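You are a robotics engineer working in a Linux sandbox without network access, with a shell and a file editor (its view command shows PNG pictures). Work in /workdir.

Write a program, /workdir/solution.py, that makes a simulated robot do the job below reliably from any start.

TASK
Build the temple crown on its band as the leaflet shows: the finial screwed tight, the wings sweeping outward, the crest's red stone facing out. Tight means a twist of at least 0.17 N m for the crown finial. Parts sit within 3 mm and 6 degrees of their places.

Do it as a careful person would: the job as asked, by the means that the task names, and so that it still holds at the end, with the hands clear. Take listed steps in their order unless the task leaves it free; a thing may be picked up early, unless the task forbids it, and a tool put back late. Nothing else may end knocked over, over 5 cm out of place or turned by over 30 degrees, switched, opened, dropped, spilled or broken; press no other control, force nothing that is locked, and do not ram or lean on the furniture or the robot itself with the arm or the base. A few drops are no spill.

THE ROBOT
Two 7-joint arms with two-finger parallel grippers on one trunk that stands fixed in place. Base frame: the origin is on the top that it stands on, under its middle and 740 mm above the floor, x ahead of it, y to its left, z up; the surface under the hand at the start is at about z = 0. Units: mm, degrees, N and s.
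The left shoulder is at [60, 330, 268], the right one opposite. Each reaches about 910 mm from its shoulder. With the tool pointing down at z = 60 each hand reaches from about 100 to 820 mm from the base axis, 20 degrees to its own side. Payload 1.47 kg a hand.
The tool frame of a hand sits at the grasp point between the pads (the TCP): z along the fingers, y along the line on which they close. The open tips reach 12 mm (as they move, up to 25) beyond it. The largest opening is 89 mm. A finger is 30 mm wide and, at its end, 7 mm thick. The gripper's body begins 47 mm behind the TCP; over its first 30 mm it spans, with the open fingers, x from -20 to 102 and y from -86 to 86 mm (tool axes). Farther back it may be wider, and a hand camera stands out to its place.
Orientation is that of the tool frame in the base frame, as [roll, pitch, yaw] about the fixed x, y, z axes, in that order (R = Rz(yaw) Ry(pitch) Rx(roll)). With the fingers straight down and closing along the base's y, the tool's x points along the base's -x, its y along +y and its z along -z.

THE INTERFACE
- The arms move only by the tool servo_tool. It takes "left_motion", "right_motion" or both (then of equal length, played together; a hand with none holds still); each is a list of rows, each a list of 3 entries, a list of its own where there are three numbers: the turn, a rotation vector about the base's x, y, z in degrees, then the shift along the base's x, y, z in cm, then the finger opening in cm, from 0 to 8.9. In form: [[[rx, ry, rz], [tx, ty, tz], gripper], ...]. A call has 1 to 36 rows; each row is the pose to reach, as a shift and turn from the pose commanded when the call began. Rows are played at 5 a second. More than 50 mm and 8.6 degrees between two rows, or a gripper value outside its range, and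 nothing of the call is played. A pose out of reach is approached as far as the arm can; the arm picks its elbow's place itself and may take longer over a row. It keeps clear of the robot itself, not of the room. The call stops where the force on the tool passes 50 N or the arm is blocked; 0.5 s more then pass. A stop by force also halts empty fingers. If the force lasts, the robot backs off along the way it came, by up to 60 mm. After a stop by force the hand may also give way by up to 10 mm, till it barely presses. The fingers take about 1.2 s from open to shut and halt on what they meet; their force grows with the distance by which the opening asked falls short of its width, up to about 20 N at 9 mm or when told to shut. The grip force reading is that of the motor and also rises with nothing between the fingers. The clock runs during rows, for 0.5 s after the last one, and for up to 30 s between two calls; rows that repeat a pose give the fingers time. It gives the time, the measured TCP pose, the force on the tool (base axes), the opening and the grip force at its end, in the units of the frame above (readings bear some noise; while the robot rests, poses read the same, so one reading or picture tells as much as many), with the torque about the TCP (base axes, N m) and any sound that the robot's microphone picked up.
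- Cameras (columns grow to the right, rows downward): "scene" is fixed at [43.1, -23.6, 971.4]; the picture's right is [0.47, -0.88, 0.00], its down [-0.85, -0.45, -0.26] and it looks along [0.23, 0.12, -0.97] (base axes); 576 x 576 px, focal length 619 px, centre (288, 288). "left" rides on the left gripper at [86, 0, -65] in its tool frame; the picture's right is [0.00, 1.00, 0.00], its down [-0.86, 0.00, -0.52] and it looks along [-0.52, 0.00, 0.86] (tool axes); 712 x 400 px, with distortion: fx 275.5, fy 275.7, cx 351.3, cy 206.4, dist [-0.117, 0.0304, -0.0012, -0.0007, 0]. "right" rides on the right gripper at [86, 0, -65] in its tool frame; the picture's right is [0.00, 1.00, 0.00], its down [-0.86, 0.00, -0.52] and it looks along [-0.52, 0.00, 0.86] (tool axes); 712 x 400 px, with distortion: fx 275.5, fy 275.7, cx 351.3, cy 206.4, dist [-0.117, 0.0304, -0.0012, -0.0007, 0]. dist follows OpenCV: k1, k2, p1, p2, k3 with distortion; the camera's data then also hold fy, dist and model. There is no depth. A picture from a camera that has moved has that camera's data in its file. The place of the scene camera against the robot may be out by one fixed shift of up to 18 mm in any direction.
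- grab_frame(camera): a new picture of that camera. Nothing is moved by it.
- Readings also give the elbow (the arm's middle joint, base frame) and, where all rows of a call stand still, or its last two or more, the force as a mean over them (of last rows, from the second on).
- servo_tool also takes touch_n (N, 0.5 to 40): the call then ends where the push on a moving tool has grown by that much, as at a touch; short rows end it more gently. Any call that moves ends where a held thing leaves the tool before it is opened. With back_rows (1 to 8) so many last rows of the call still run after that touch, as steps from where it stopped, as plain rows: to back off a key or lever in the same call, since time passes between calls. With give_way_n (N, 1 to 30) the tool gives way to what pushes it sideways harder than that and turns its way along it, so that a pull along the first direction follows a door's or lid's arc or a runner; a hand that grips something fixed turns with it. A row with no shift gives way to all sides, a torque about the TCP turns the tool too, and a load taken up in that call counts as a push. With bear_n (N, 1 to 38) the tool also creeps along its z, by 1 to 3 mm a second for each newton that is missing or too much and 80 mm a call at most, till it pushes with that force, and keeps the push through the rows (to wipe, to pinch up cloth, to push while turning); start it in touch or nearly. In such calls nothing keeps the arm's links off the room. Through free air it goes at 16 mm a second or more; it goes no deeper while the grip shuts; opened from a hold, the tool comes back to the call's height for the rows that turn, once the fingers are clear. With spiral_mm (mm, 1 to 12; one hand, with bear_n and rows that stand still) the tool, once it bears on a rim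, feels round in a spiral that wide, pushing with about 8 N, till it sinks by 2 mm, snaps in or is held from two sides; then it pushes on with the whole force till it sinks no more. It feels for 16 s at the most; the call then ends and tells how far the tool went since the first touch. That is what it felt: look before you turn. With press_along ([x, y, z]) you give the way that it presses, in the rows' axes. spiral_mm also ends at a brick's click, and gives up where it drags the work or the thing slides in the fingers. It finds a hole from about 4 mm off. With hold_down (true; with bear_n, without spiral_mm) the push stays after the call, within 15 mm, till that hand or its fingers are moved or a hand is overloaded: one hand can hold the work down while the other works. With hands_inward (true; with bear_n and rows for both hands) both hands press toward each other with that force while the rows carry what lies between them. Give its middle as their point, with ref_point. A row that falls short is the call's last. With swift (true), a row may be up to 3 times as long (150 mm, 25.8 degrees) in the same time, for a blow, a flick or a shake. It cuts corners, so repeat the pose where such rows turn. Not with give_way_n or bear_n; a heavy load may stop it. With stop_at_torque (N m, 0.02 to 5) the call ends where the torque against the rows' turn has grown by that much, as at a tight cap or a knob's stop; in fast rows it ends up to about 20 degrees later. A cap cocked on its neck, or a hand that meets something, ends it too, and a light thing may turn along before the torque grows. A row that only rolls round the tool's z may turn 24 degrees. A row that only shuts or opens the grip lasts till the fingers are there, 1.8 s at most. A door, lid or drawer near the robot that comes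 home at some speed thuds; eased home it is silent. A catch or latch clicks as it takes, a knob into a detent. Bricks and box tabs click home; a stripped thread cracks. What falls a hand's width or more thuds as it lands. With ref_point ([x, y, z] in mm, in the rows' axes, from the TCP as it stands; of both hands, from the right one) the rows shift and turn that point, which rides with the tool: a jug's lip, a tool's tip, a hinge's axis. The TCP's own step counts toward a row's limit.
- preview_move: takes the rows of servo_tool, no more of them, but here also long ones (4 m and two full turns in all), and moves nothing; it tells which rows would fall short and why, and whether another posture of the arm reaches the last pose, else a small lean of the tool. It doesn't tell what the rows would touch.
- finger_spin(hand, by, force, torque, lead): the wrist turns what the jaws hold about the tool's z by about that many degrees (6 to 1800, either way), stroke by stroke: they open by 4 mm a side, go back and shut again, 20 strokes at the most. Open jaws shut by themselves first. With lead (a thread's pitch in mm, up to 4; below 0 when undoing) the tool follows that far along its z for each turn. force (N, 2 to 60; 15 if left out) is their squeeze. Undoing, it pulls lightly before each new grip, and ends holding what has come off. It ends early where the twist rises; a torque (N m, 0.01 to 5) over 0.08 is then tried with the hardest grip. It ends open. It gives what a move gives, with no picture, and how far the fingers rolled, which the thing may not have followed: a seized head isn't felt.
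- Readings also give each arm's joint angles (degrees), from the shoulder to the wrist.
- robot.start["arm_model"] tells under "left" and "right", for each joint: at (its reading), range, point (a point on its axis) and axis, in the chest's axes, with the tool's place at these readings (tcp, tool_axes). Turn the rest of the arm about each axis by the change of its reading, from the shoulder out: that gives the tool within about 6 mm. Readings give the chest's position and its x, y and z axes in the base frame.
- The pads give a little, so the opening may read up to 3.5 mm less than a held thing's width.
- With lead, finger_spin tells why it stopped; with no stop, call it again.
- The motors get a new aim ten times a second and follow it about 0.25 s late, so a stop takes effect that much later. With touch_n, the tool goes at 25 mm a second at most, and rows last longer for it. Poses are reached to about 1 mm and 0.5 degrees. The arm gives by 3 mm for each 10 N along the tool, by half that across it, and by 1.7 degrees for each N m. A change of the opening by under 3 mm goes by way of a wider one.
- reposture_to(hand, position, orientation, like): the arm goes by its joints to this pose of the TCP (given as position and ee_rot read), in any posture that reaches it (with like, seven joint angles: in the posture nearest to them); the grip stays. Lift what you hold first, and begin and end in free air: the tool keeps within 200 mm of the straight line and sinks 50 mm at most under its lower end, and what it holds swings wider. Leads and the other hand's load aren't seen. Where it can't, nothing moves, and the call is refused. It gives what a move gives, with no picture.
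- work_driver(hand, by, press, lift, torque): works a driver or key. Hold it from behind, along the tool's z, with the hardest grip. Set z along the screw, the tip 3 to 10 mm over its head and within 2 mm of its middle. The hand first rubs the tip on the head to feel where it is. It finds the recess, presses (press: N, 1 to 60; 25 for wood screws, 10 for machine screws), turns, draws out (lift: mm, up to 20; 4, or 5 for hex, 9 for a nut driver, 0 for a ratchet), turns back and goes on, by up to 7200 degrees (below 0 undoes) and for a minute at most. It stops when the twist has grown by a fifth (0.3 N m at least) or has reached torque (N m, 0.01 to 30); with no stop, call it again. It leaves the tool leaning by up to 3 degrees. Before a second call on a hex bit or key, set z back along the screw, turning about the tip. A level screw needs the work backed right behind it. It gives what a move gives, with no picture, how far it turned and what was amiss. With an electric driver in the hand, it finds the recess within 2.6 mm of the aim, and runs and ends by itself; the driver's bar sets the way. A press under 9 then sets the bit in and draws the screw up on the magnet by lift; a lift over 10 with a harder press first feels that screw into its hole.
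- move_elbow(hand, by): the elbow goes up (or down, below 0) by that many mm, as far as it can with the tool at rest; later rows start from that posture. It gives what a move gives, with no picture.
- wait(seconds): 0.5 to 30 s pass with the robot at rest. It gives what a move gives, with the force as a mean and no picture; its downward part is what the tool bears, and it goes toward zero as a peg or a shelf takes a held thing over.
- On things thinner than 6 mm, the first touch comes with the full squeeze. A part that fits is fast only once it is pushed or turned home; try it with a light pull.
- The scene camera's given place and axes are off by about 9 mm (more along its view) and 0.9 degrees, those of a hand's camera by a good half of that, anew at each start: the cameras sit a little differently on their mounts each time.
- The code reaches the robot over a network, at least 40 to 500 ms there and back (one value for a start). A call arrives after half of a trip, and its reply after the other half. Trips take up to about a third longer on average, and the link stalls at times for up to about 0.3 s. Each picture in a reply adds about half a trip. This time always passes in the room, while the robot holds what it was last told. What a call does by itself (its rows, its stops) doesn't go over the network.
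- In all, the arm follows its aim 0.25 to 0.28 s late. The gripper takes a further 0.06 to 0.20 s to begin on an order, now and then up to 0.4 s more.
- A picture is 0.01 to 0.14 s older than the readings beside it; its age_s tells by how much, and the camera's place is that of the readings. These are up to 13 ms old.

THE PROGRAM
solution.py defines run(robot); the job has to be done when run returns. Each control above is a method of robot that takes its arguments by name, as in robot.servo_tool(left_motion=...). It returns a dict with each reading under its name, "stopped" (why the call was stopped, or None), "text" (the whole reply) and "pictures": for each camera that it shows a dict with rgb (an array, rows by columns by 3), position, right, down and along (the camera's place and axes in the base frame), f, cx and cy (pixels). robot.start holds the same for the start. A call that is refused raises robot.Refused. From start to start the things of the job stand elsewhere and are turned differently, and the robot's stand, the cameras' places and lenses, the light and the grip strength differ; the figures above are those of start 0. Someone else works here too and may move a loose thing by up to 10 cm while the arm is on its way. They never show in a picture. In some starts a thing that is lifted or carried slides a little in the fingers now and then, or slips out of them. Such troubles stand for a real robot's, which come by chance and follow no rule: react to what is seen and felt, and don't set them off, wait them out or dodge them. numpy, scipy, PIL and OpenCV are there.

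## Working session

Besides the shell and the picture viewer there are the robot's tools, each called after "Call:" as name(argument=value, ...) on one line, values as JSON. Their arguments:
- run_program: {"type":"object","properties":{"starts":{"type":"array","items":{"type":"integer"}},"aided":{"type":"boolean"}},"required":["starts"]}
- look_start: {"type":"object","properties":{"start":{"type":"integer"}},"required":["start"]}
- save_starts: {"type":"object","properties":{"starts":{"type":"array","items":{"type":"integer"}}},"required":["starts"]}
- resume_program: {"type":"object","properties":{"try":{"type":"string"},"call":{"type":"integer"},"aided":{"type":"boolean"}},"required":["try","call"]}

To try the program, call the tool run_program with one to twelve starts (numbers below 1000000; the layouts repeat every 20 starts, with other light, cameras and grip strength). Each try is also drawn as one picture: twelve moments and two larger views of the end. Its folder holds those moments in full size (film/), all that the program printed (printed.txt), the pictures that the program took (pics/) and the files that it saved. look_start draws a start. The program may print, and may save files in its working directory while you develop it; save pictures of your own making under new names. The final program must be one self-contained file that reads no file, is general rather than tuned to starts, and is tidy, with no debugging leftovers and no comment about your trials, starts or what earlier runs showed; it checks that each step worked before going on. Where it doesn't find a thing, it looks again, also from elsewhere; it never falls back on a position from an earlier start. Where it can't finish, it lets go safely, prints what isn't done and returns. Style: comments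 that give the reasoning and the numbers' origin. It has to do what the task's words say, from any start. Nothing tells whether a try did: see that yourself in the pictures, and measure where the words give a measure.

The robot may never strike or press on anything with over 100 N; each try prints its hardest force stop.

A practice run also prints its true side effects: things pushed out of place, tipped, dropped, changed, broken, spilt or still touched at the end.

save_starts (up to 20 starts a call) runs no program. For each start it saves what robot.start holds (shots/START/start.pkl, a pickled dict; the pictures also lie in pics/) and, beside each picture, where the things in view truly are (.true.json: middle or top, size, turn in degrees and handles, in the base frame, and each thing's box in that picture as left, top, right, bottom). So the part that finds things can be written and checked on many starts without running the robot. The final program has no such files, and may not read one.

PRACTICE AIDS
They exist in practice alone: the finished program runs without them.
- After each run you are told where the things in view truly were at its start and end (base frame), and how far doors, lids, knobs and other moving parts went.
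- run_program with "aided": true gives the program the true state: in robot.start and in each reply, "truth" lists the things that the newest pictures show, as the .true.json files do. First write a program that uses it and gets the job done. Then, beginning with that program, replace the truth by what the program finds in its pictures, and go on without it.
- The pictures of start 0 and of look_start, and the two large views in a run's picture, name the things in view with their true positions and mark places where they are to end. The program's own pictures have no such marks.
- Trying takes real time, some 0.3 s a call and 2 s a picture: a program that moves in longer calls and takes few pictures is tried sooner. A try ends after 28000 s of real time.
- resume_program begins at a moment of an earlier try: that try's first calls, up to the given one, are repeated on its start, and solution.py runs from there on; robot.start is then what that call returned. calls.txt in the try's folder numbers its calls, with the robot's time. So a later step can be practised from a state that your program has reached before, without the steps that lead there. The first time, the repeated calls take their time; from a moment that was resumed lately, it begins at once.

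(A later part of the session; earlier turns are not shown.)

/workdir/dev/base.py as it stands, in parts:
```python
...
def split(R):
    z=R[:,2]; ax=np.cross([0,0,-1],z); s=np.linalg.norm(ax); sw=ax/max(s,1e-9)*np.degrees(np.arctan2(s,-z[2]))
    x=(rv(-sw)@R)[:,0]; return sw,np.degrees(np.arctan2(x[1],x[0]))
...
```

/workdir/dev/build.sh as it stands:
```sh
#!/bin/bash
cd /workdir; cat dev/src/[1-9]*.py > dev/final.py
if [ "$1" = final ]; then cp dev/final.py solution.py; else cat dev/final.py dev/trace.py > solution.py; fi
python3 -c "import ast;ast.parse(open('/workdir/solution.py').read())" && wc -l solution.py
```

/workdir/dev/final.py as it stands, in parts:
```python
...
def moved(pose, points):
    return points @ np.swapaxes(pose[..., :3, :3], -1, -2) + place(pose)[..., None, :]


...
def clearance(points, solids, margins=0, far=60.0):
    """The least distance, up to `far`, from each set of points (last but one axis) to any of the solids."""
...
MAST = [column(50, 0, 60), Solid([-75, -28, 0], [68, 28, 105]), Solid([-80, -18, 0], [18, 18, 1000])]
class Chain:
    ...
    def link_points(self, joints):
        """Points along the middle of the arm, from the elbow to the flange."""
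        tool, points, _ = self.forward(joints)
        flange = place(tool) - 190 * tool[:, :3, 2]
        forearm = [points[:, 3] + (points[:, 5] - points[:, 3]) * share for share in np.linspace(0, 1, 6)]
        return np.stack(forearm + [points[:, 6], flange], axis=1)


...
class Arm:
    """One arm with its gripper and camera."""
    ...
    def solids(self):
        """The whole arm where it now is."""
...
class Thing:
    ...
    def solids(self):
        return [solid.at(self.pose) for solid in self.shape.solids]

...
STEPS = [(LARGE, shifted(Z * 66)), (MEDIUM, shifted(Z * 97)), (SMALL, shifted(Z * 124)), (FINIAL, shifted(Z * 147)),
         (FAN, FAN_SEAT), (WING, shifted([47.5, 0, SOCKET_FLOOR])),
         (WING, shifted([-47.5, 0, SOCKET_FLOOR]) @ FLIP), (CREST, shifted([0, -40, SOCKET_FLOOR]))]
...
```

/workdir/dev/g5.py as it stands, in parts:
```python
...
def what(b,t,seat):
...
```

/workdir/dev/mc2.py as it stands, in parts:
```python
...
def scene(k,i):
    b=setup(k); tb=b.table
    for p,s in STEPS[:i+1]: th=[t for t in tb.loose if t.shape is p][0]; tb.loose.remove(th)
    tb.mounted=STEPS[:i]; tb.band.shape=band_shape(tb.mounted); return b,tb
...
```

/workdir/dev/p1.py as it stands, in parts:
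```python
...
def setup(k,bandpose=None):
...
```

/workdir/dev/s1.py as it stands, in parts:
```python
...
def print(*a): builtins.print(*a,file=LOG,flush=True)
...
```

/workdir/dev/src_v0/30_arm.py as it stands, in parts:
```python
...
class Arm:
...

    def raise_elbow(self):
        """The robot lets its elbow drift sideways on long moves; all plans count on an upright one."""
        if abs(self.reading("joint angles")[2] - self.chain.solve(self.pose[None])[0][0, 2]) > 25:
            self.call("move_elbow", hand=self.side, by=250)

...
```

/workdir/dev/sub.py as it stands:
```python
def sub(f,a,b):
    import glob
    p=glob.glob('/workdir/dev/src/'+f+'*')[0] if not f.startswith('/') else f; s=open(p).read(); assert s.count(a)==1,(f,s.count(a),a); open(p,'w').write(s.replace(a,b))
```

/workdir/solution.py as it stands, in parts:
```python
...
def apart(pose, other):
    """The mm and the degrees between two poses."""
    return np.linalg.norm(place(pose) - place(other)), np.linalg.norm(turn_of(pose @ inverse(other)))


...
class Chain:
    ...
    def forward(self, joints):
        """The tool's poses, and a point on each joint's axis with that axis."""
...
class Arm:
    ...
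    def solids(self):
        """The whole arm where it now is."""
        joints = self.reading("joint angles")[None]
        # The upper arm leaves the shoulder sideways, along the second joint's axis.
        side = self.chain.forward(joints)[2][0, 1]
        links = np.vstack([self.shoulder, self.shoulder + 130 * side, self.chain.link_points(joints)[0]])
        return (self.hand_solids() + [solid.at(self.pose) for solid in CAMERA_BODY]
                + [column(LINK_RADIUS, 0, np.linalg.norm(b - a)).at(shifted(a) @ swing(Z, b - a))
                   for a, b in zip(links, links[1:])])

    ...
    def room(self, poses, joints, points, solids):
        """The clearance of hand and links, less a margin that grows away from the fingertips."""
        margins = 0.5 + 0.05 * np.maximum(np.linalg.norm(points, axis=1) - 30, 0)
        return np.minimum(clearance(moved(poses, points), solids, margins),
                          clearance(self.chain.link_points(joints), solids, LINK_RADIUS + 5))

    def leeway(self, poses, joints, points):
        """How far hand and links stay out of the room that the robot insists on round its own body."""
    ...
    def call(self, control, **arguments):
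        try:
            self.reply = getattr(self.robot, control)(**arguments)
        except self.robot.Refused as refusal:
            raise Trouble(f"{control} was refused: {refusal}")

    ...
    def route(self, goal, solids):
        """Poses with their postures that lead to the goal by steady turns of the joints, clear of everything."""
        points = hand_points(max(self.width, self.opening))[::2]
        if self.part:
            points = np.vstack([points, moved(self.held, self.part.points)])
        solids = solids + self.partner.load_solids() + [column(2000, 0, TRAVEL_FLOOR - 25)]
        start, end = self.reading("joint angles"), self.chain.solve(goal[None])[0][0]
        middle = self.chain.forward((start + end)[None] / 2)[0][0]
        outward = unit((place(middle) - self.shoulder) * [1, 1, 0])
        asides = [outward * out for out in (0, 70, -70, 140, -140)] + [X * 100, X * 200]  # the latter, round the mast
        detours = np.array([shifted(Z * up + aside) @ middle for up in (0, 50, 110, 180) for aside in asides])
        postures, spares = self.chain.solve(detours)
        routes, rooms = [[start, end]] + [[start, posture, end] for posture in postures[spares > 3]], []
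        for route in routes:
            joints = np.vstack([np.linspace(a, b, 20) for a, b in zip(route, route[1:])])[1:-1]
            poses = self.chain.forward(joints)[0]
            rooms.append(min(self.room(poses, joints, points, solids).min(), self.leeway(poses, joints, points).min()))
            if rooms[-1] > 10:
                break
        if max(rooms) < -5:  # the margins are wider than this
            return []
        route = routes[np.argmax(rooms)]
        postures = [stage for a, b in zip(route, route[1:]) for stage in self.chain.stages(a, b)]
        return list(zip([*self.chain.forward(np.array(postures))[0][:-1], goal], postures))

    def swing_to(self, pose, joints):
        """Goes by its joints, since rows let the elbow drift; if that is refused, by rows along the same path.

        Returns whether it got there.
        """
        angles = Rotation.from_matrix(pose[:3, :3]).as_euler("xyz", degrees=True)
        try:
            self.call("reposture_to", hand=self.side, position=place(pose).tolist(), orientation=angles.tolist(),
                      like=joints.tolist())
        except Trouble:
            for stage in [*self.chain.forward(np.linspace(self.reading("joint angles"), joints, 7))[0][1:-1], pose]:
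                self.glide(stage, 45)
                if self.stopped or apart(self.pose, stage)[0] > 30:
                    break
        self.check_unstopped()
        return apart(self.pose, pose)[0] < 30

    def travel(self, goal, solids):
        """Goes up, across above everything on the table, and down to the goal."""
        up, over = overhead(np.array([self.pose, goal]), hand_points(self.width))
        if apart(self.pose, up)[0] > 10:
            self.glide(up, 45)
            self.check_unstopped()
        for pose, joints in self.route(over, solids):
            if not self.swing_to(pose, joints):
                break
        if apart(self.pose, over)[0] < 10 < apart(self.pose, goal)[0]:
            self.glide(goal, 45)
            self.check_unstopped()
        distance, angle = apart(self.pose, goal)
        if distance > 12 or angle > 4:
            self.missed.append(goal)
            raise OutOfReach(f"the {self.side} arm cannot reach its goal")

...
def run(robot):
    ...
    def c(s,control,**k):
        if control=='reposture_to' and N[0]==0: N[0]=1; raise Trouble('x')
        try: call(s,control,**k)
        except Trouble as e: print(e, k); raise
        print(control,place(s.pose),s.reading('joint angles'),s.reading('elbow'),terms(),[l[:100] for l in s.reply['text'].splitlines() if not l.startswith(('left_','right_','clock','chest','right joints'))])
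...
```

View /workdir/view/a.png

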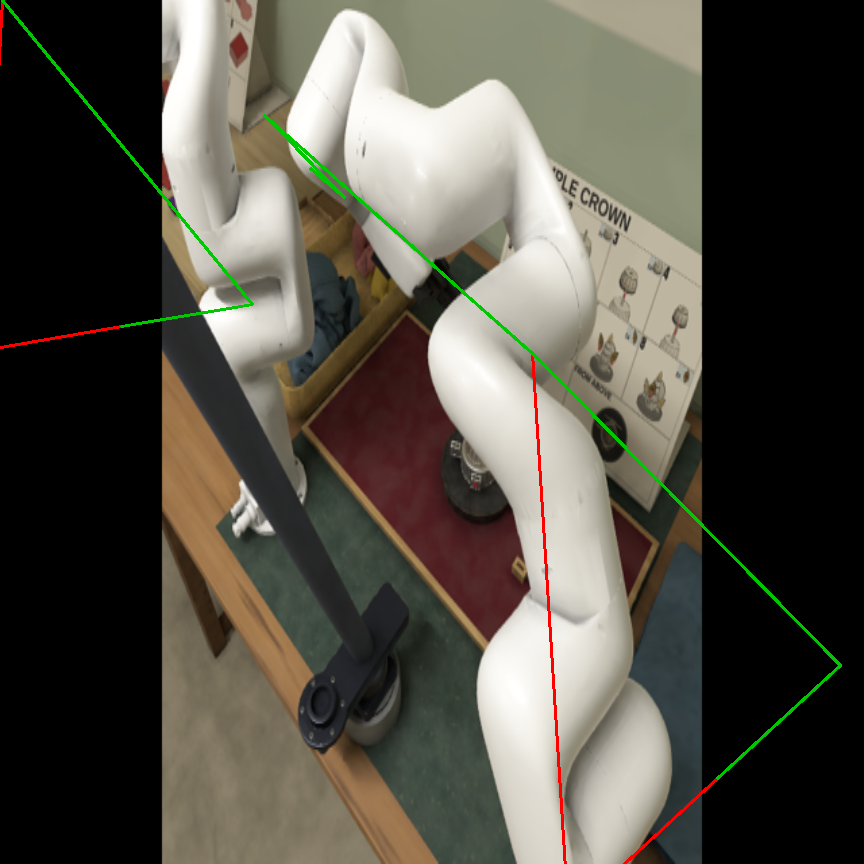

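```bash
cd /workdir; cat > /tmp/e.py <<'E'
exec(open('/workdir/dev/sub.py').read())
sub('30', '''        # The upper arm leaves the shoulder sideways, along the second joint's axis.
        side = self.chain.forward(joints)[2][0, 1]
''', '''        # The upper arm leaves the shoulder sideways, along the second joint's axis. The two arms mirror each other.
        side = -self.outward * self.chain.forward(joints)[2][0, 1]
''')
sub('30', '''        for route in routes:
            joints = np.vstack([np.linspace(a, b, 20) for a, b in zip(route, route[1:])])[1:-1]
            poses = self.chain.forward(joints)[0]
            rooms.append(min(self.room(poses, joints, points, solids).min(), self.leeway(poses, joints, points).min()))
            if rooms[-1] > 10:
                break
        if max(rooms) < -5:  # the margins are wider than this
            return []
''', '''        for route in routes:
            joints = np.vstack([np.linspace(a, b, 20) for a, b in zip(route, route[1:])])
            poses = self.chain.forward(joints)[0]
            gaps = np.minimum(self.room(poses, joints, points, solids), self.leeway(poses, joints, points))
            rooms.append(gaps[1:-1].min())
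            if rooms[-1] > 10:
                break
        if max(rooms) < min(gaps[0], 0) - 5:  # the margins are wider than this, and a tight spot may always be left
            return []
''')
sub('30', '''                if self.stopped or apart(self.pose, stage)[0] > 30:
                    break
''', '''                if self.stopped or apart(self.pose, stage)[0] > 30:
                    break
                self.raise_elbow()
''')
sub('30', '''    def swing_to(self, pose, joints):''', '''    def raise_elbow(self):
        self.call("move_elbow", hand=self.side, by=300)  # the upper arm's length, so as far as it goes

    def swing_to(self, pose, joints):''')
sub('30', '''        for pose, joints in self.route(over, solids):
''', '''        if not (route := self.route(over, solids)):
            self.raise_elbow()
            route = self.route(over, solids)
        for pose, joints in route:
''')
E
python3 /tmp/e.py; sed -n '30,$p' dev/p1.py; cp solution.py /tmp/old.py; dev/build.sh final; sed -n '/^def run(robot):$/,$p' /tmp/old.py | awk '/^def run/{n++} n==2' | sed "s/if control=='reposture_to' and N\[0\]==0: N\[0\]=1; raise Trouble('x')/pass/" >> solution.py
```

```text
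          else:
            sc,arm,th,spin,G,g=p
            out+=' | %s%s%s w%.0f t%+.0f %.0f %.0fs'%('P' if G in part.pinches else '',arm.side[0],'',G.width,np.degrees(np.arctan2(g[2,0 if G.width<5 or not part.flat else 1],-g[2,2])),sc,time.time()-t0)
        tb.loose.remove(p.thing if p else [t for t in tb.loose if t.shape is part][0]); tb.mounted.append((part,seat)); tb.band.shape=band_shape(tb.mounted)
    return out
if __name__=='__main__' and sys.argv[0].endswith('p1.py'):
    for k in range(int(sys.argv[1]),20,2): print('%2d'%k,simulate(setup(k)),flush=True)
1846 solution.py
```

Call:
resume_program(try="041_start103", call=657)

```text
start 103: the program ran to its end; ended at 1172 s after 16 calls; force stops 0; side effects: crown wing is still touched; picture: runs/045_start103/film.png
truly, at the start (base frame, mm): bedded crown band middle [336.0, 40.0, 85.0], turned -63.0 degrees; large crown tier middle [278.0, 306.0, 28.0], turned 24.0 degrees; medium crown tier middle [130.0, 140.0, 14.0], turned 134.0 degrees; small crown tier middle [268.0, 174.0, 24.0], turned -172.0 degrees; round crown fan middle [355.0, -150.0, 60.0], turned -90.0 degrees; leaf crest middle [195.0, -150.0, 48.0], turned -90.0 degrees; crown wing middle [275.0, -105.0, 46.0], turned -90.0 degrees; crown wing middle [275.0, -205.0, 46.0], turned -90.0 degrees; crown finial middle [418.0, 216.0, 33.0], turned -21.0 degrees; red work board middle [320.0, 50.0, 13.0], turned -90.0 degrees; yellow polishing cloth middle [541.0, 441.0, 20.0]; crown leaflet middle [610.0, -25.0, 133.0], turned -90.0 degrees; blue work t-shirt middle [299.0, 491.0, 50.0]; washing basket middle [385.0, 494.0, 30.0], turned -90.0 degrees; pink polishing cloth middle [539.0, 545.0, 27.0]
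truly, at the end (base frame, mm): bedded crown band middle [336.0, 40.0, 85.0], turned -63.0 degrees; large crown tier middle [337.0, 40.0, 81.0], turned 19.0 degrees; medium crown tier middle [336.0, 40.0, 110.0], turned -159.0 degrees; small crown tier middle [337.0, 40.0, 135.0], turned -117.0 degrees; round crown fan middle [372.0, 59.0, 94.0], turned -63.0 degrees; leaf crest middle [195.0, -150.0, 48.0], turned -90.0 degrees; crown wing middle [360.0, -7.0, 80.0], turned -63.0 degrees; crown wing middle [336.0, -62.0, 261.0], turned -25.0 degrees; crown finial middle [336.0, 40.0, 168.0], turned 170.0 degrees; red work board middle [320.0, 50.0, 13.0], turned -90.0 degrees; wooden cloth tray middle [355.0, 695.0, 10.0], turned 0.0 degrees; crown leaflet middle [610.0, -25.0, 133.0], turned -90.0 degrees; blue work t-shirt middle [299.0, 491.0, 50.0]; purple coin case middle [275.0, 1040.0, 8.0], turned -95.0 degrees; washing basket middle [385.0, 494.0, 30.0], turned -90.0 degrees
48.3] [ 165.9 -186.   507.3] room [51.2] lee [60.] partner hand [145.2] links [300.  300.  300.  291.4 252.6 226.  195.8 196.2] []
move_elbow [319.3   4.6 259.3] [ 49.6  26.8  15.   80.1 -18.2 117.2  48.4] [ 164.3 -185.7  507.1] room [51.] lee [60.] partner hand [145.5] links [300.  300.  300.  291.3 252.3 225.4 195.4 195.6] ['right hand out of reach, approached as far as the arm can: row 1']
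servo_tool [314.6 -26.7 258.5] [ 36.   22.8  19.8  85.7  -6.9 115.6   5.2] [ 177.9 -222.2  518.7] room [37.3] lee [60.] partner hand [192.2] links [300.  300.  300.  300.  300.  300.  252.3 259.5] []
move_elbow [315.1 -26.2 258. ] [ 36.   23.   19.8  85.5  -7.  115.7   5.2] [ 179.1 -222.1  517.4] room [36.8] lee [60.] partner hand [192.2] links [300.  300.  300.  300.  300.  300.  252.5 259.7] ['right hand out of reach, approached as far as the arm can: row 1']
servo_tool [313.8 -48.8 262.3] [ 22.2  17.8  23.   92.8   5.4 111.7 -40. ] [ 180.8 -260.7  532.2] room [53.2] lee [60.] partner hand [195.9] links [300. 300. 300. 300. 300. 300. 300. 300.] []
move_elbow [313.9 -48.7 262.2] [ 22.2  18.   23.   92.6   5.3 111.9 -40. ] [ 176.3 -258.4  533.5] room [53.1] lee [60.] partner hand [196.] links [300. 300. 300. 300. 300. 300. 300. 300.] ['right hand out of reach, approached as far as the arm can: row 1']
servo_tool [323.5 -58.8 277.5] [  9.8  12.6  23.7  98.9  19.2 108.1 -87. ] [ 164.1 -289.5  542.7] room [60.] lee [60.] partner hand [229.] links [300. 300. 300. 300. 300. 300. 300. 300.] []
move_elbow [323.5 -58.6 277.5] [  9.9  12.7  23.7  98.8  19.1 108.2 -86.9] [ 164.1 -289.5  542.7] room [60.] lee [60.] partner hand [228.8] links [300. 300. 300. 300. 300. 300. 300. 300.] ['right hand out of reach, approached as far as the arm can: row 1']
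servo_tool [346.7 -66.5 300.9] [  -0.1    7.    21.4  105.3   33.8  104.7 -134.6] [ 144.9 -311.7  553.4] room [60.] lee [60.] partner hand [296.7] links [300. 300. 300. 300. 300. 300. 300. 300.] []
move_elbow [346.6 -66.4 301. ] [   0.     7.    21.4  105.3   33.7  104.7 -134.5] [ 144.9 -311.7  553.4] room [60.] lee [60.] partner hand [296.6] links [300. 300. 300. 300. 300. 300. 300. 300.] ['right hand out of reach, approached as far as the arm can: row 1']
route 1
move_elbow [346.6 -66.4 301.1] [   0.     7.    21.4  105.3   33.7  104.7 -134.5] [ 144.9 -311.7  553.4] room [60.] lee [60.] partner hand [296.6] links [300. 300. 300. 300. 300. 300. 300. 300.] ['right hand out of reach, approached as far as the arm can: row 1']
route 1
```

```bash
cd /workdir; head -4 runs/045_start103/printed.txt | cut -c1-420; python3 dev/p1.py 0 > /tmp/a.txt & python3 dev/p1.py 1 > /tmp/b.txt; wait; sort -n /tmp/a.txt /tmp/b.txt | sed 's/ [0-9]*s//g'
```

```text
room [60.] lee [-26.1] partner hand [39.7] links [300.  300.  256.4 193.7 134.7  84.   87.7  73.9]
servo_tool [307.3  97.5 195.8] [ 54.4  41.2  32.7  76.3 -46.2 114.4 151.3] [ 168.  -129.9  460.1] room [-11.8] lee [-62.3] partner hand [17.3] links [300.  300.  245.2 179.3 116.1  60.3  56.2  37.7] ['right hand out of reach, approached as far as the arm can: row 3 (row 3: the arm would meet the othe']
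servo_tool [307.5  96.8 281.1] [ 55.8  38.5  34.4  67.1 -48.2 124.4 144.7] [ 155.  -133.9  468.2] room [60.] lee [-25.8] partner hand [40.3] links [300.  300.  262.2 201.2 143.5  93.1  88.   74.2] []
reposture_to was refused: it found no way there; nothing moved {'hand': 'right', 'position': [346.4389691146092, -66.91507109045585, 301.7], 'orientation': [-179.6, -51.10000000000002, 154.2], 'like': [19.499977778893548, 6.572141781952098, 0.5926858942478047, 104.96456677205886, 35.15024404893329, 106.13213672832899, -136.09966917315015]}
 0  | l w58 t+40 19 | l w46 t-50 15 | NONEmall tier | l w24 t+0 24 | l w82 t+0 23 | r w4 t-10 21 | r w4 t+50 20 | r w4 t-30 19
 1  | l w58 t-40 19 | l w46 t+0 23 | r w33 t-15 20 | l w24 t-15 23 | r w82 t+0 23 | r w4 t+40 19 | r w4 t+0 19 | r w4 t-40 18
 2  | l w58 t+40 20 | l w46 t-50 17 | l w33 t-30 20 | l w24 t-15 22 | r w82 t+0 23 | r w4 t+50 20 | r w4 t+0 19 | r w4 t-30 16
 3  | l w58 t+40 19 | l w46 t-30 20 | l w33 t+0 21 | l w24 t+0 24 | l w82 t+0 23 | r w4 t-10 22 | r w4 t+0 19 | r w4 t-30 18
 4  | l w58 t+40 18 | l w46 t+0 23 | l w33 t+0 23 | l w24 t-15 22 | r w4 t-20 20 | r w4 t+0 19 | r w4 t+50 20 | r w4 t+30 17
 5  | l w58 t+40 20 | r w46 t+15 20 | r w33 t+0 23 | l w24 t-15 22 | r w82 t+0 23 | r w4 t-30 20 | r w4 t+0 18 | NONE crest
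 6  | r w58 t+40 19 | r w46 t+0 21 | r w33 t+0 23 | l w24 t-30 21 | r w82 t+0 23 | r w4 t+40 21 | r w4 t-40 19 | r w4 t-40 18
 7  | l w58 t+40 20 | r w46 t+0 21 | l w33 t+0 23 | l w24 t-30 19 | r w82 t+0 23 | r w4 t+0 19 | r w4 t-30 20 | r w4 t-40 18
 8  | l w58 t+40 20 | l w46 t-15 20 | l w33 t+0 23 | l w24 t+0 24 | r w82 t+0 22 | r w4 t-10 21 | r w4 t+0 17 | r w4 t-30 17
 9  | l w58 t+40 20 | r w46 t-15 21 | l w33 t+0 23 | l w24 t-15 22 | r w82 t+0 21 | r w4 t-10 21 | r w4 t+0 17 | r w4 t-30 19
10  | l w58 t+40 19 | r w46 t+0 23 | l w33 t+0 23 | r w24 t+0 24 | l w82 t+0 23 | r w4 t-10 22 | r w4 t+0 19 | r w4 t-30 19
11  | l w58 t+40 20 | r w46 t-15 20 | l w33 t-30 20 | l w24 t-30 22 | r w82 t+0 23 | r w4 t+0 15 | r w4 t-30 20 | NONE crest
12  | l w58 t+40 20 | l w46 t-15 21 | l w33 t+0 23 | l w24 t+0 24 | r w4 t-20 20 | r w4 t-30 20 | r w4 t+0 18 | r w4 t+30 16
13  | l w58 t+40 20 | l w46 t+0 23 | l w33 t-15 20 | l w24 t+50 17 | r w82 t+0 23 | r w4 t-10 21 | r w4 t+0 17 | r w4 t+30 16
14  | l w58 t+40 18 | l w46 t+0 23 | l w33 t+0 21 | r w24 t+0 23 | r w82 t+0 23 | r w4 t+0 19 | r w4 t-10 17 | NONE crest
15  | l w58 t+40 20 | l w46 t+0 22 | l w33 t-30 18 | r w24 t+0 24 | r w4 t+20 20 | r w4 t+40 18 | r w4 t-40 19 | Pr w4 t+30 12
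16  | l w58 t+40 20 | l w46 t+0 23 | l w33 t+0 23 | l w24 t-15 22 | r w82 t+0 23 | r w4 t+40 20 | r w4 t+50 20 | r w4 t-40 18
17  | l w58 t+40 20 | r w46 t-15 20 | r w33 t-30 20 | r w24 t+0 24 | r w82 t+0 23 | r w4 t-20 21 | r w4 t-40 19 | r w4 t+40 12
18  | r w58 t+40 20 | r w46 t+0 23 | l w33 t+0 22 | l w24 t-30 21 | l w82 t+0 23 | r w4 t-10 22 | r w4 t+0 19 | r w4 t-30 19
19  | l w58 t-40 20 | l w46 t-15 21 | r w33 t+0 22 | r w24 t+0 24 | r w82 t+0 22 | r w4 t+40 21 | r w4 t+50 20 | r w4 t-40 14
```

```bash
cd /workdir; cat > /tmp/t.py <<'E'
exec(open('/workdir/dev/g5.py').read().split("if __name__")[0])
def lee(g):
    def leeway(self, poses, joints, points):
        hand, links = moved(poses, points[::3]), self.chain.link_points(joints)
        gaps = ((MAST, 5, 55), ([self.column], 40, 40), ([self.partner.column], *g[:2]), (self.partner.solids(), *g[2:]))
        return np.min([np.minimum(clearance(hand, solids, hand_gap), clearance(links, solids, link_gap)) for solids, hand_gap, link_gap in gaps], axis=0)
    Arm.leeway=leeway
lee((85,100,50,100) if sys.argv[1]=='0' else (30,60,30,60))
for k,i in ((5,7),(11,7),(14,7),(15,7),(17,7),(0,2)):
    b=setup(k); t=[t for t in b.table.loose if t.shape is STEPS[i][0]][0]; b,tb=scene(k,i); print(k,what(b,t,STEPS[i][1]),flush=True)
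E
python3 /tmp/t.py 0 > /tmp/a.txt & python3 /tmp/t.py 1 > /tmp/b.txt; wait; cat /tmp/a.txt /tmp/b.txt
```

```text
5 pick right w38 21.8 rest tilt [0.] 11s
11 pick right w38 21.8 rest tilt [0.] 10s
14 pick right w38 21.8 rest tilt [0.] 10s
15 pick right w4 pinch 12.2 direct 2s
17 pick right w4 12.1 direct 1s
0 pick left w33 pinch 20.9 rest tilt [112.] 64s
5 pick right w38 21.8 rest tilt [0.] 12s
11 pick right w38 21.8 rest tilt [0.] 10s
14 pick right w38 21.8 rest tilt [0.] 10s
15 pick right w4 pinch 12.2 direct 2s
17 pick right w4 12.1 direct 1s
0 pick left w33 pinch 20.9 rest tilt [112.] 65s
```

```bash
cd /workdir; dev/build.sh
```

```text
1949 solution.py
```

Call:
run_program(starts=[103,35,31,34], aided=true)

```text
start 103: the program ran to its end; ended at 1728 s after 989 calls; force stops 0; side effects: none; picture: runs/046_start103/film.png
truly, at the start (base frame, mm): bedded crown band middle [336.0, 40.0, 85.0], turned -63.0 degrees; large crown tier middle [278.0, 306.0, 28.0], turned 24.0 degrees; medium crown tier middle [130.0, 140.0, 14.0], turned 134.0 degrees; small crown tier middle [268.0, 174.0, 24.0], turned -172.0 degrees; round crown fan middle [355.0, -150.0, 60.0], turned -90.0 degrees; leaf crest middle [195.0, -150.0, 48.0], turned -90.0 degrees; crown wing middle [275.0, -105.0, 46.0], turned -90.0 degrees; crown wing middle [275.0, -205.0, 46.0], turned -90.0 degrees; crown finial middle [418.0, 216.0, 33.0], turned -21.0 degrees; red work board middle [320.0, 50.0, 13.0], turned -90.0 degrees; yellow polishing cloth middle [541.0, 441.0, 20.0]; crown leaflet middle [610.0, -25.0, 133.0], turned -90.0 degrees; blue work t-shirt middle [299.0, 491.0, 50.0]; washing basket middle [385.0, 494.0, 30.0], turned -90.0 degrees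; pink polishing cloth middle [539.0, 545.0, 27.0]
truly, at the end (base frame, mm): bedded crown band middle [336.0, 40.0, 85.0], turned -63.0 degrees; large crown tier middle [336.0, 41.0, 81.0], turned -14.0 degrees; medium crown tier middle [337.0, 40.0, 110.0], turned -150.0 degrees; small crown tier middle [336.0, 39.0, 135.0], turned -71.0 degrees; round crown fan middle [372.0, 59.0, 94.0], turned -63.0 degrees; leaf crest middle [301.0, 22.0, 82.0], turned -63.0 degrees; crown wing middle [313.0, 87.0, 80.0], turned 116.0 degrees; crown wing middle [359.0, -7.0, 80.0], turned -63.0 degrees; crown finial middle [336.0, 40.0, 168.0], turned -53.0 degrees; wooden cloth tray middle [355.0, 695.0, 10.0], turned 0.0 degrees; blue work t-shirt middle [299.0, 491.0, 50.0]; purple coin case middle [275.0, 1040.0, 8.0], turned -95.0 degrees; washing basket middle [385.0, 494.0, 30.0], turned -90.0 degrees; folded blue t-shirt middle [346.0, -436.0, 29.0], turned -89.0 degrees
Trouble: the right arm was stopped on its way: stopped (right hand): the held thing left the tool; the commanded pose is now the measured one
Trouble: the wing had to be put down for a new grip
Trouble: the wing did not come to rest at its place
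The crown is built.

start 35: the program ran to its end; ended at 1343 s after 723 calls; force stops 0; side effects: none; picture: runs/046_start35/film.png
truly, at the start (base frame, mm): bedded crown band middle [163.0, -89.0, 85.0], turned -178.0 degrees; large crown tier middle [452.0, -55.0, 28.0], turned 61.0 degrees; medium crown tier middle [329.0, 217.0, 26.0], turned -80.0 degrees; small crown tier middle [231.0, 245.0, 24.0], turned 57.0 degrees; round crown fan middle [355.0, -250.0, 60.0], turned -90.0 degrees; leaf crest middle [195.0, -250.0, 48.0], turned -90.0 degrees; crown wing middle [275.0, -205.0, 46.0], turned -90.0 degrees; crown wing middle [275.0, -305.0, 46.0], turned -90.0 degrees; crown finial middle [275.0, 111.0, 33.0], turned -103.0 degrees; crown leaflet middle [612.0, -29.0, 133.0], turned -88.0 degrees; red work board middle [320.0, -50.0, 13.0], turned -90.0 degrees; folded blue t-shirt middle [346.0, -536.0, 29.0], turned -89.0 degrees; folded blue t-shirt middle [359.0, -534.0, 9.0], turned -91.0 degrees; yellow polishing cloth middle [541.0, 341.0, 20.0]
truly, at the end (base frame, mm): bedded crown band middle [163.0, -89.0, 85.0], turned -178.0 degrees; large crown tier middle [162.0, -89.0, 81.0], turned 9.0 degrees; medium crown tier middle [163.0, -89.0, 110.0], turned 116.0 degrees; small crown tier middle [163.0, -88.0, 135.0], turned -133.0 degrees; round crown fan middle [164.0, -129.0, 94.0], turned -178.0 degrees; leaf crest middle [162.0, -49.0, 82.0], turned -178.0 degrees; crown wing middle [215.0, -87.0, 80.0], turned 2.0 degrees; crown wing middle [111.0, -90.0, 79.0], turned -178.0 degrees; crown finial middle [163.0, -89.0, 168.0], turned -158.0 degrees; folded blue t-shirt middle [346.0, -536.0, 29.0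], turned -89.0 degrees; folded blue t-shirt middle [359.0, -534.0, 9.0], turned -91.0 degrees
truly, parts that move: red gift box inner wall turns from 90 (shut) to 0 (open) degrees: -0 at the start, -0 to -0 on the way, -0 at the end; red gift box left front ear turns from 90 (shut) to 0 (open) degrees: -0 at the start, -0 to -0 on the way, -0 at the end
The crown is built.

start 31: the program ran to its end; ended at 1487 s after 792 calls; force stops 0; side effects: none; picture: runs/046_start31/film.png
truly, at the start (base frame, mm): bedded crown band middle [167.0, -112.0, 85.0], turned -105.0 degrees; large crown tier middle [350.0, -127.0, 28.0], turned 7.0 degrees; medium crown tier middle [124.0, 46.0, 14.0], turned -126.0 degrees; small crown tier middle [177.0, 173.0, 24.0], turned -9.0 degrees; round crown fan middle [355.0, -250.0, 60.0], turned -90.0 degrees; leaf crest middle [195.0, -250.0, 48.0], turned -90.0 degrees; crown wing middle [275.0, -205.0, 46.0], turned -90.0 degrees; crown wing middle [275.0, -305.0, 46.0], turned -90.0 degrees; crown finial middle [398.0, 241.0, 33.0], turned -104.0 degrees; crown leaflet middle [608.0, -37.0, 133.0], turned -88.0 degrees; red work board middle [320.0, -50.0, 13.0], turned -90.0 degrees; folded blue t-shirt middle [346.0, -536.0, 29.0], turned -89.0 degrees; folded blue t-shirt middle [359.0, -534.0, 9.0], turned -91.0 degrees; yellow polishing cloth middle [541.0, 341.0, 20.0]; blue work t-shirt middle [299.0, 391.0, 50.0]
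truly, at the end (base frame, mm): bedded crown band middle [167.0, -112.0, 85.0], turned -105.0 degrees; large crown tier middle [167.0, -112.0, 81.0], turned -135.0 degrees; medium crown tier middle [167.0, -111.0, 110.0], turned -94.0 degrees; small crown tier middle [167.0, -111.0, 135.0], turned 134.0 degrees; round crown fan middle [206.0, -123.0, 94.0], turned -105.0 degrees; leaf crest middle [128.0, -102.0, 82.0], turned -105.0 degrees; crown wing middle [153.0, -163.0, 80.0], turned -105.0 degrees; crown wing middle [181.0, -61.0, 80.0], turned 75.0 degrees; crown finial middle [167.0, -112.0, 168.0], turned -53.0 degrees; folded blue t-shirt middle [346.0, -536.0, 29.0], turned -89.0 degrees; folded blue t-shirt middle [359.0, -534.0, 9.0], turned -91.0 degrees
truly, parts that move: red gift box inner wall turns from 90 (shut) to 0 (open) degrees: -0 at the start, -0 to -0 on the way, -0 at the end; red gift box wall top turns from 90 (shut) to 0 (open) degrees: -0 at the start, -0 to -0 on the way, -0 at the end; red gift box left front ear turns from 90 (shut) to 0 (open) degrees: -0 at the start, -0 to -0 on the way, -0 at the end
Trouble: the crest had to be put down for a new grip
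Trouble: the fan had to be set upright
The crown is built.

start 34: the program ran to its end; ended at 1414 s after 862 calls; force stops 0; side effects: none; picture: runs/046_start34/film.png
truly, at the start (base frame, mm): bedded crown band middle [380.0, 137.0, 85.0], turned 171.0 degrees; large crown tier middle [169.0, 182.0, 28.0], turned -163.0 degrees; medium crown tier middle [440.0, 5.0, 26.0], turned 65.0 degrees; small crown tier middle [102.0, -97.0, 12.0], turned 53.0 degrees; round crown fan middle [355.0, -250.0, 60.0], turned -90.0 degrees; leaf crest middle [195.0, -250.0, 48.0], turned -90.0 degrees; crown wing middle [275.0, -205.0, 46.0], turned -90.0 degrees; crown wing middle [275.0, -305.0, 46.0], turned -90.0 degrees; crown finial middle [122.0, 109.0, 21.0], turned -67.0 degrees; red work board middle [320.0, -50.0, 13.0], turned -90.0 degrees; crown leaflet middle [610.0, -16.0, 133.0], turned -87.0 degrees; blue work t-shirt middle [299.0, 391.0, 50.0]; yellow polishing cloth middle [541.0, 341.0, 20.0]; washing basket middle [385.0, 394.0, 30.0], turned -90.0 degrees
truly, at the end (base frame, mm): bedded crown band middle [380.0, 137.0, 85.0], turned 171.0 degrees; large crown tier middle [380.0, 137.0, 81.0], turned 47.0 degrees; medium crown tier middle [381.0, 137.0, 110.0], turned 70.0 degrees; small crown tier middle [380.0, 136.0, 135.0], turned -4.0 degrees; round crown fan middle [373.0, 98.0, 94.0], turned 170.0 degrees; leaf crest middle [386.0, 176.0, 82.0], turned 170.0 degrees; crown wing middle [328.0, 146.0, 80.0], turned 171.0 degrees; crown wing middle [432.0, 128.0, 80.0], turned -9.0 degrees; crown finial middle [380.0, 137.0, 168.0], turned -101.0 degrees; folded blue t-shirt middle [346.0, -536.0, 29.0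], turned -89.0 degrees; folded blue t-shirt middle [359.0, -534.0, 9.0], turned -91.0 degrees
truly, parts that move: red gift box inner wall turns from 90 (shut) to 0 (open) degrees: -0 at the start, -0 to -0 on the way, -0 at the end; red gift box left front ear turns from 90 (shut) to 0 (open) degrees: -0 at the start, -0 to -0 on the way, -0 at the end
Trouble: the large tier is no longer where it was
Trouble: the crest had to be put down for a new grip
The crown is built.
```

```bash
cd /workdir; F='PRINT\|find_parts\|at seat None\|route 2\|no view\|hover\|picked\|touch_n\|refit True\|tab 0\|found '; V='xxxx' W=215 dev/lg 046_start103 | grep -v "$F" | sed -n '/held thing left/,/PLAN crest/p' | head -40; echo; V='xxxx' W=215 dev/lg 046_start35 | grep -v "$F" | sed -n '/PLAN crest/,$p'; echo; V='xxxx' W=215 dev/lg 046_start31 | grep -v "$F" | sed -n '/at seat (.fan/,$p' | grep 'fan\|TROUBLE\|spiral'; grep -h 'REFUSED\|POSTURE\|route 0\|out of reach' runs/046*/log.txt | cut -c1-220
```

```text
477   887   59     reposture_to right {} [307.1 -78.9 284.1] w 0.0 F [0.7, 0.1, 0.3] | heard: thud / stopped (right hand): the held thing left the tool; the commanded pose is now the measured one
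477   887   59 TROUBLE in travel the right arm was stopped on its way: stopped (right hand): the held thing left the tool; the commanded pose is now the measured one
532   965   71   stray spots [[383.0, -77.0], [320.0, -13.0], [274.0, 11.0]]
552  1000   92   tumbled [73, 74, 75, 76] wing [385.4 -79.3  14.6] tilt 91 yaw 133 sup 0.74 | err [-0.6 -0.3  0.6] true tilt 90 yaw 133.0
555  1027   93 PLAN wing right 20.0 w4 grip [17.1 -0.  49.4] z [-0.77, 0.0, -0.64] x [-0.64, 0.0, 0.77] tool [ 274.8 -216.6   62.4] heading 90 [  -8.  -12.   -2.  171.   64.   56. -155.]
584  1070   94   held views [78] w 3.6 kept sup 0.41 foot moved [-2.3 -0.   1.7] turn [ 0.1 -0.1  0. ] wing [335.  -61.9 261.9] tilt 0 yaw -25 sup 0.75 | err [ 0.   0.1 -0.1] true tilt 1 yaw -25.0
592  1081   94   inserted off [-0.4 -0.1  0.5] F [1.6 0.2 0.2] [  24.   11.    1.  135.   64.   58. -140.]
610  1107   94   at seat ('wing [359.3  -6.8  79. ] tilt 0 yaw -63 sup 0.83 | err [ 0.3  0.2 -1. ] true tilt 0 yaw -63.0', 'off', array([-0.4, -0.3, -0. ]))
613  1114   95 PLAN none wing
613  1114  101 PLAN none wing
613  1114  118 PLAN wing left 15.6 w31 grip [ 3.5 22.1 32.6] z [-0.0, -1.0, -0.0] x [-0.6, 0.0, -0.8] tool [387.2 -80.4  36.1] heading -100 [ 51.  27.   0. 116.   0.  38. -49.]
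657  1199  119   held views [84, 85, 86] w 33.2 kept sup 0.62 foot moved [-0.4 -0.3  0.8] turn [-0.1 -0.2 -0.3] wing [327.1  46.4 257.1] tilt 90 yaw -37 sup 0.67 | err [1.1 0.4 0.1] true tilt 90 yaw -36.0
662  1213  119 TROUBLE in step the wing had to be put down for a new grip
718  1293  130   stray spots [[340.0, 245.0], [298.0, -2.0], [349.0, -29.0]]
740  1332  152   tumbled [98, 99, 100, 101] wing [340.  250.1  14.9] tilt 89 yaw 122 sup 0.70 | err [0.  0.1 0.9] true tilt 90 yaw 121.0
742  1358  152 PLAN none wing
742  1358  159 PLAN wing left 8.8 w29 grip [ 3.9 27.7 33.9] z [-0.11, -0.87, -0.49] x [0.19, -0.5, 0.84] tool [342.5 249.7  41.7] heading 45 [  2.   5.   1. 147.  27.  53.  26.]
775  1410  160   held views [103, 104, 105] w 29.7 kept sup 0.40 foot moved [ 3.7 -0.2 -2.1] turn [-0.4 -0.9  0.8] wing [336.6  59.3 265.4] tilt 1 yaw -1 sup 0.71 | err [ 0.6 -0.7 -0.6] true tilt 2 yaw -1.0
780  1418  160     servo_tool left {} [ 302.5 -102.5   58.7] w 0.0 F [-0.2, 0.2, -1.4] | stopped in row 1 (left hand): the held thing left the tool; the commanded pose is now the measured one
785  1424  160 TROUBLE in insert the wing did not come to rest at its place
844  1514  170 PLAN wing right 19.2 w4 grip [ 6.  -0.  68.6] z [0.0, 0.0, -1.0] x [-1.0, 0.0, 0.0] tool [ 268.5 -105.5   81.7] heading 91 [ 48. -18.   1. 164.  -8.  30. -35.]
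873  1558  170   held views [118] w 3.6 kept sup 0.07 foot moved [-4.3  0.2 11.2] turn [-0.1 -3.3 -0.1] wing [338.7 -59.6 251.5] tilt 3 yaw 0 sup 0.77 | err [0.7 0.4 0.5] true tilt 3 yaw 0.0
886  1579  171     servo_tool right {'bear_n': 8, 'spiral_mm': 3, 'press_along': [0, 0, -1]} [312.8  88.  128.3] w 3.6 F [0.0, -0.2, 0.5] | the right tool went since the first touch: [1.3, -0.7, -13.7] / stopped in 
887  1580  171   inserted off [1.6 1.8 1.3] F [ 0.2 -0.1  0.5] [ 48.  12.  12. 120.  -7.  50. 128.]
905  1604  171   at seat ('wing [312.5  87.   79.1] tilt 0 yaw 117 sup 0.84 | err [-0.5  0.  -0.9] true tilt 0 yaw 116.0', 'off', array([-0.6, -0.2,  0.1]))
908  1610  173 PLAN crest right 17.9 w4 grip [-14.3  -0.   65.6] z [0.5, 0.0, -0.87] x [-0.87, 0.0, -0.5] tool [ 194.7 -135.6   78.1] heading 90 [ 65.  -7.   0. 152. -13.  63. -16.]

630  1197   66 PLAN crest right 12.2 w4 grip [-8.3  0.  82.9] z [0.5, -0.0, -0.87] x [0.87, 0.0, 0.5] tool [ 195.  -241.3   95.5] heading -90 [ 54. -30.   2. 168. -17.  68. 156.]
667  1261   67   held views [68] w 3.5 kept sup 0.74 foot moved [0.5 0.6 0.2] turn [-0.4 -0.6 -0.1] crest [328.9 -60.  265.3] tilt 1 yaw 180 sup 0.76 | err [-0.1  0.  -0.7] true tilt 0 yaw -180.0
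680  1278   67   inserted off [ 0.1  1.3 -0.3] F [0.6 0.5 0.6] [  52.   -8.    1.  144.   25.   67. -144.]
699  1309   68   at seat ('crest [161.4 -48.9  80.6] tilt 1 yaw -178 sup 0.85 | err [-0.6  0.1 -1.4] true tilt 0 yaw -178.0', 'off', array([-0.2,  0.1, -0.4]))
716  1333   69   at seat ('fan [ 164.1 -128.9   93.8] tilt 0 yaw -179 sup 0.81 | err [ 0.1  0.1 -0.2] true tilt 0 yaw -178.0', 'off', array([-0. , -0.1, -0.1]))
721  1343   69 END

433   893   56   at seat ('fan [ 205.9 -122.5   93.5] tilt 0 yaw -105 sup 0.77 | err [-0.1  0.5 -0.5] true tilt 0 yaw -105.0', 'off', array([ 0. ,  0.3, -0.5]))
449   917   57   at seat ('fan [ 205.7 -122.5   93.6] tilt 0 yaw -105 sup 0.75 | err [-0.3  0.5 -0.4] true tilt 0 yaw -105.0', 'off', array([ 0. ,  0.1, -0.3]))
620  1208   74 TROUBLE in step the crest had to be put down for a new grip
752  1422   85   at seat ('fan [ 208.5 -123.2   93.9] tilt 5 yaw -105 sup 0.85 | err [-0.5 -0.2 -0.1] true tilt 5 yaw -105.0', 'off', array([ 0. , -0.9,  0.2]))
772  1457   85 TROUBLE in check_fan the fan had to be set upright
787  1477   86   at seat ('fan [ 205.7 -122.5   93.7] tilt 0 yaw -105 sup 0.86 | err [-0.3  0.5 -0.3] true tilt 0 yaw -105.0', 'off', array([ 0. ,  0.1, -0.2]))
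108   185   43     REFUSED reposture_to it found no way there; nothing moved {'hand': array('left', dtype='<U4'), 'position': array([270.1, 154.1, 282.2]), 'orientation': array([176.5,   8.9,  -6.5]), 'like': array([ 34.
179   285   54     REFUSED reposture_to it found no way there; nothing moved {'hand': array('left', dtype='<U4'), 'position': array([234.5,  99. , 283. ]), 'orientation': array([177.1,   0.9, -33.1]), 'like': array([ 51.
518  1024   60     REFUSED reposture_to it found no way there; nothing moved {'hand': array('right', dtype='<U5'), 'position': array([100.7, -90.8, 283.5]), 'orientation': array([179.9, -39.8,   1.7]), 'like': array([111
647  1226   66     REFUSED reposture_to it found no way there; nothing moved {'hand': array('right', dtype='<U5'), 'position': array([338.5, -59.3, 312.9]), 'orientation': array([-179.5,  -29.8,  179.7]), 'like': array([
```

```bash
cd /workdir && dev/build.sh final && wc -l solution.py && awk 'length>120' solution.py | wc -l && python3 -m py_compile solution.py && md5sum solution.py && cp -r dev/src dev/src_v8 && cp solution.py dev/solution_v8.py; grep -n -i 'trace\|DEV CAP\|open(' solution.py | head
```

```text
1846 solution.py
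1846 solution.py
0
e037d801a687c2aac04d34b6770a1326  solution.py
```

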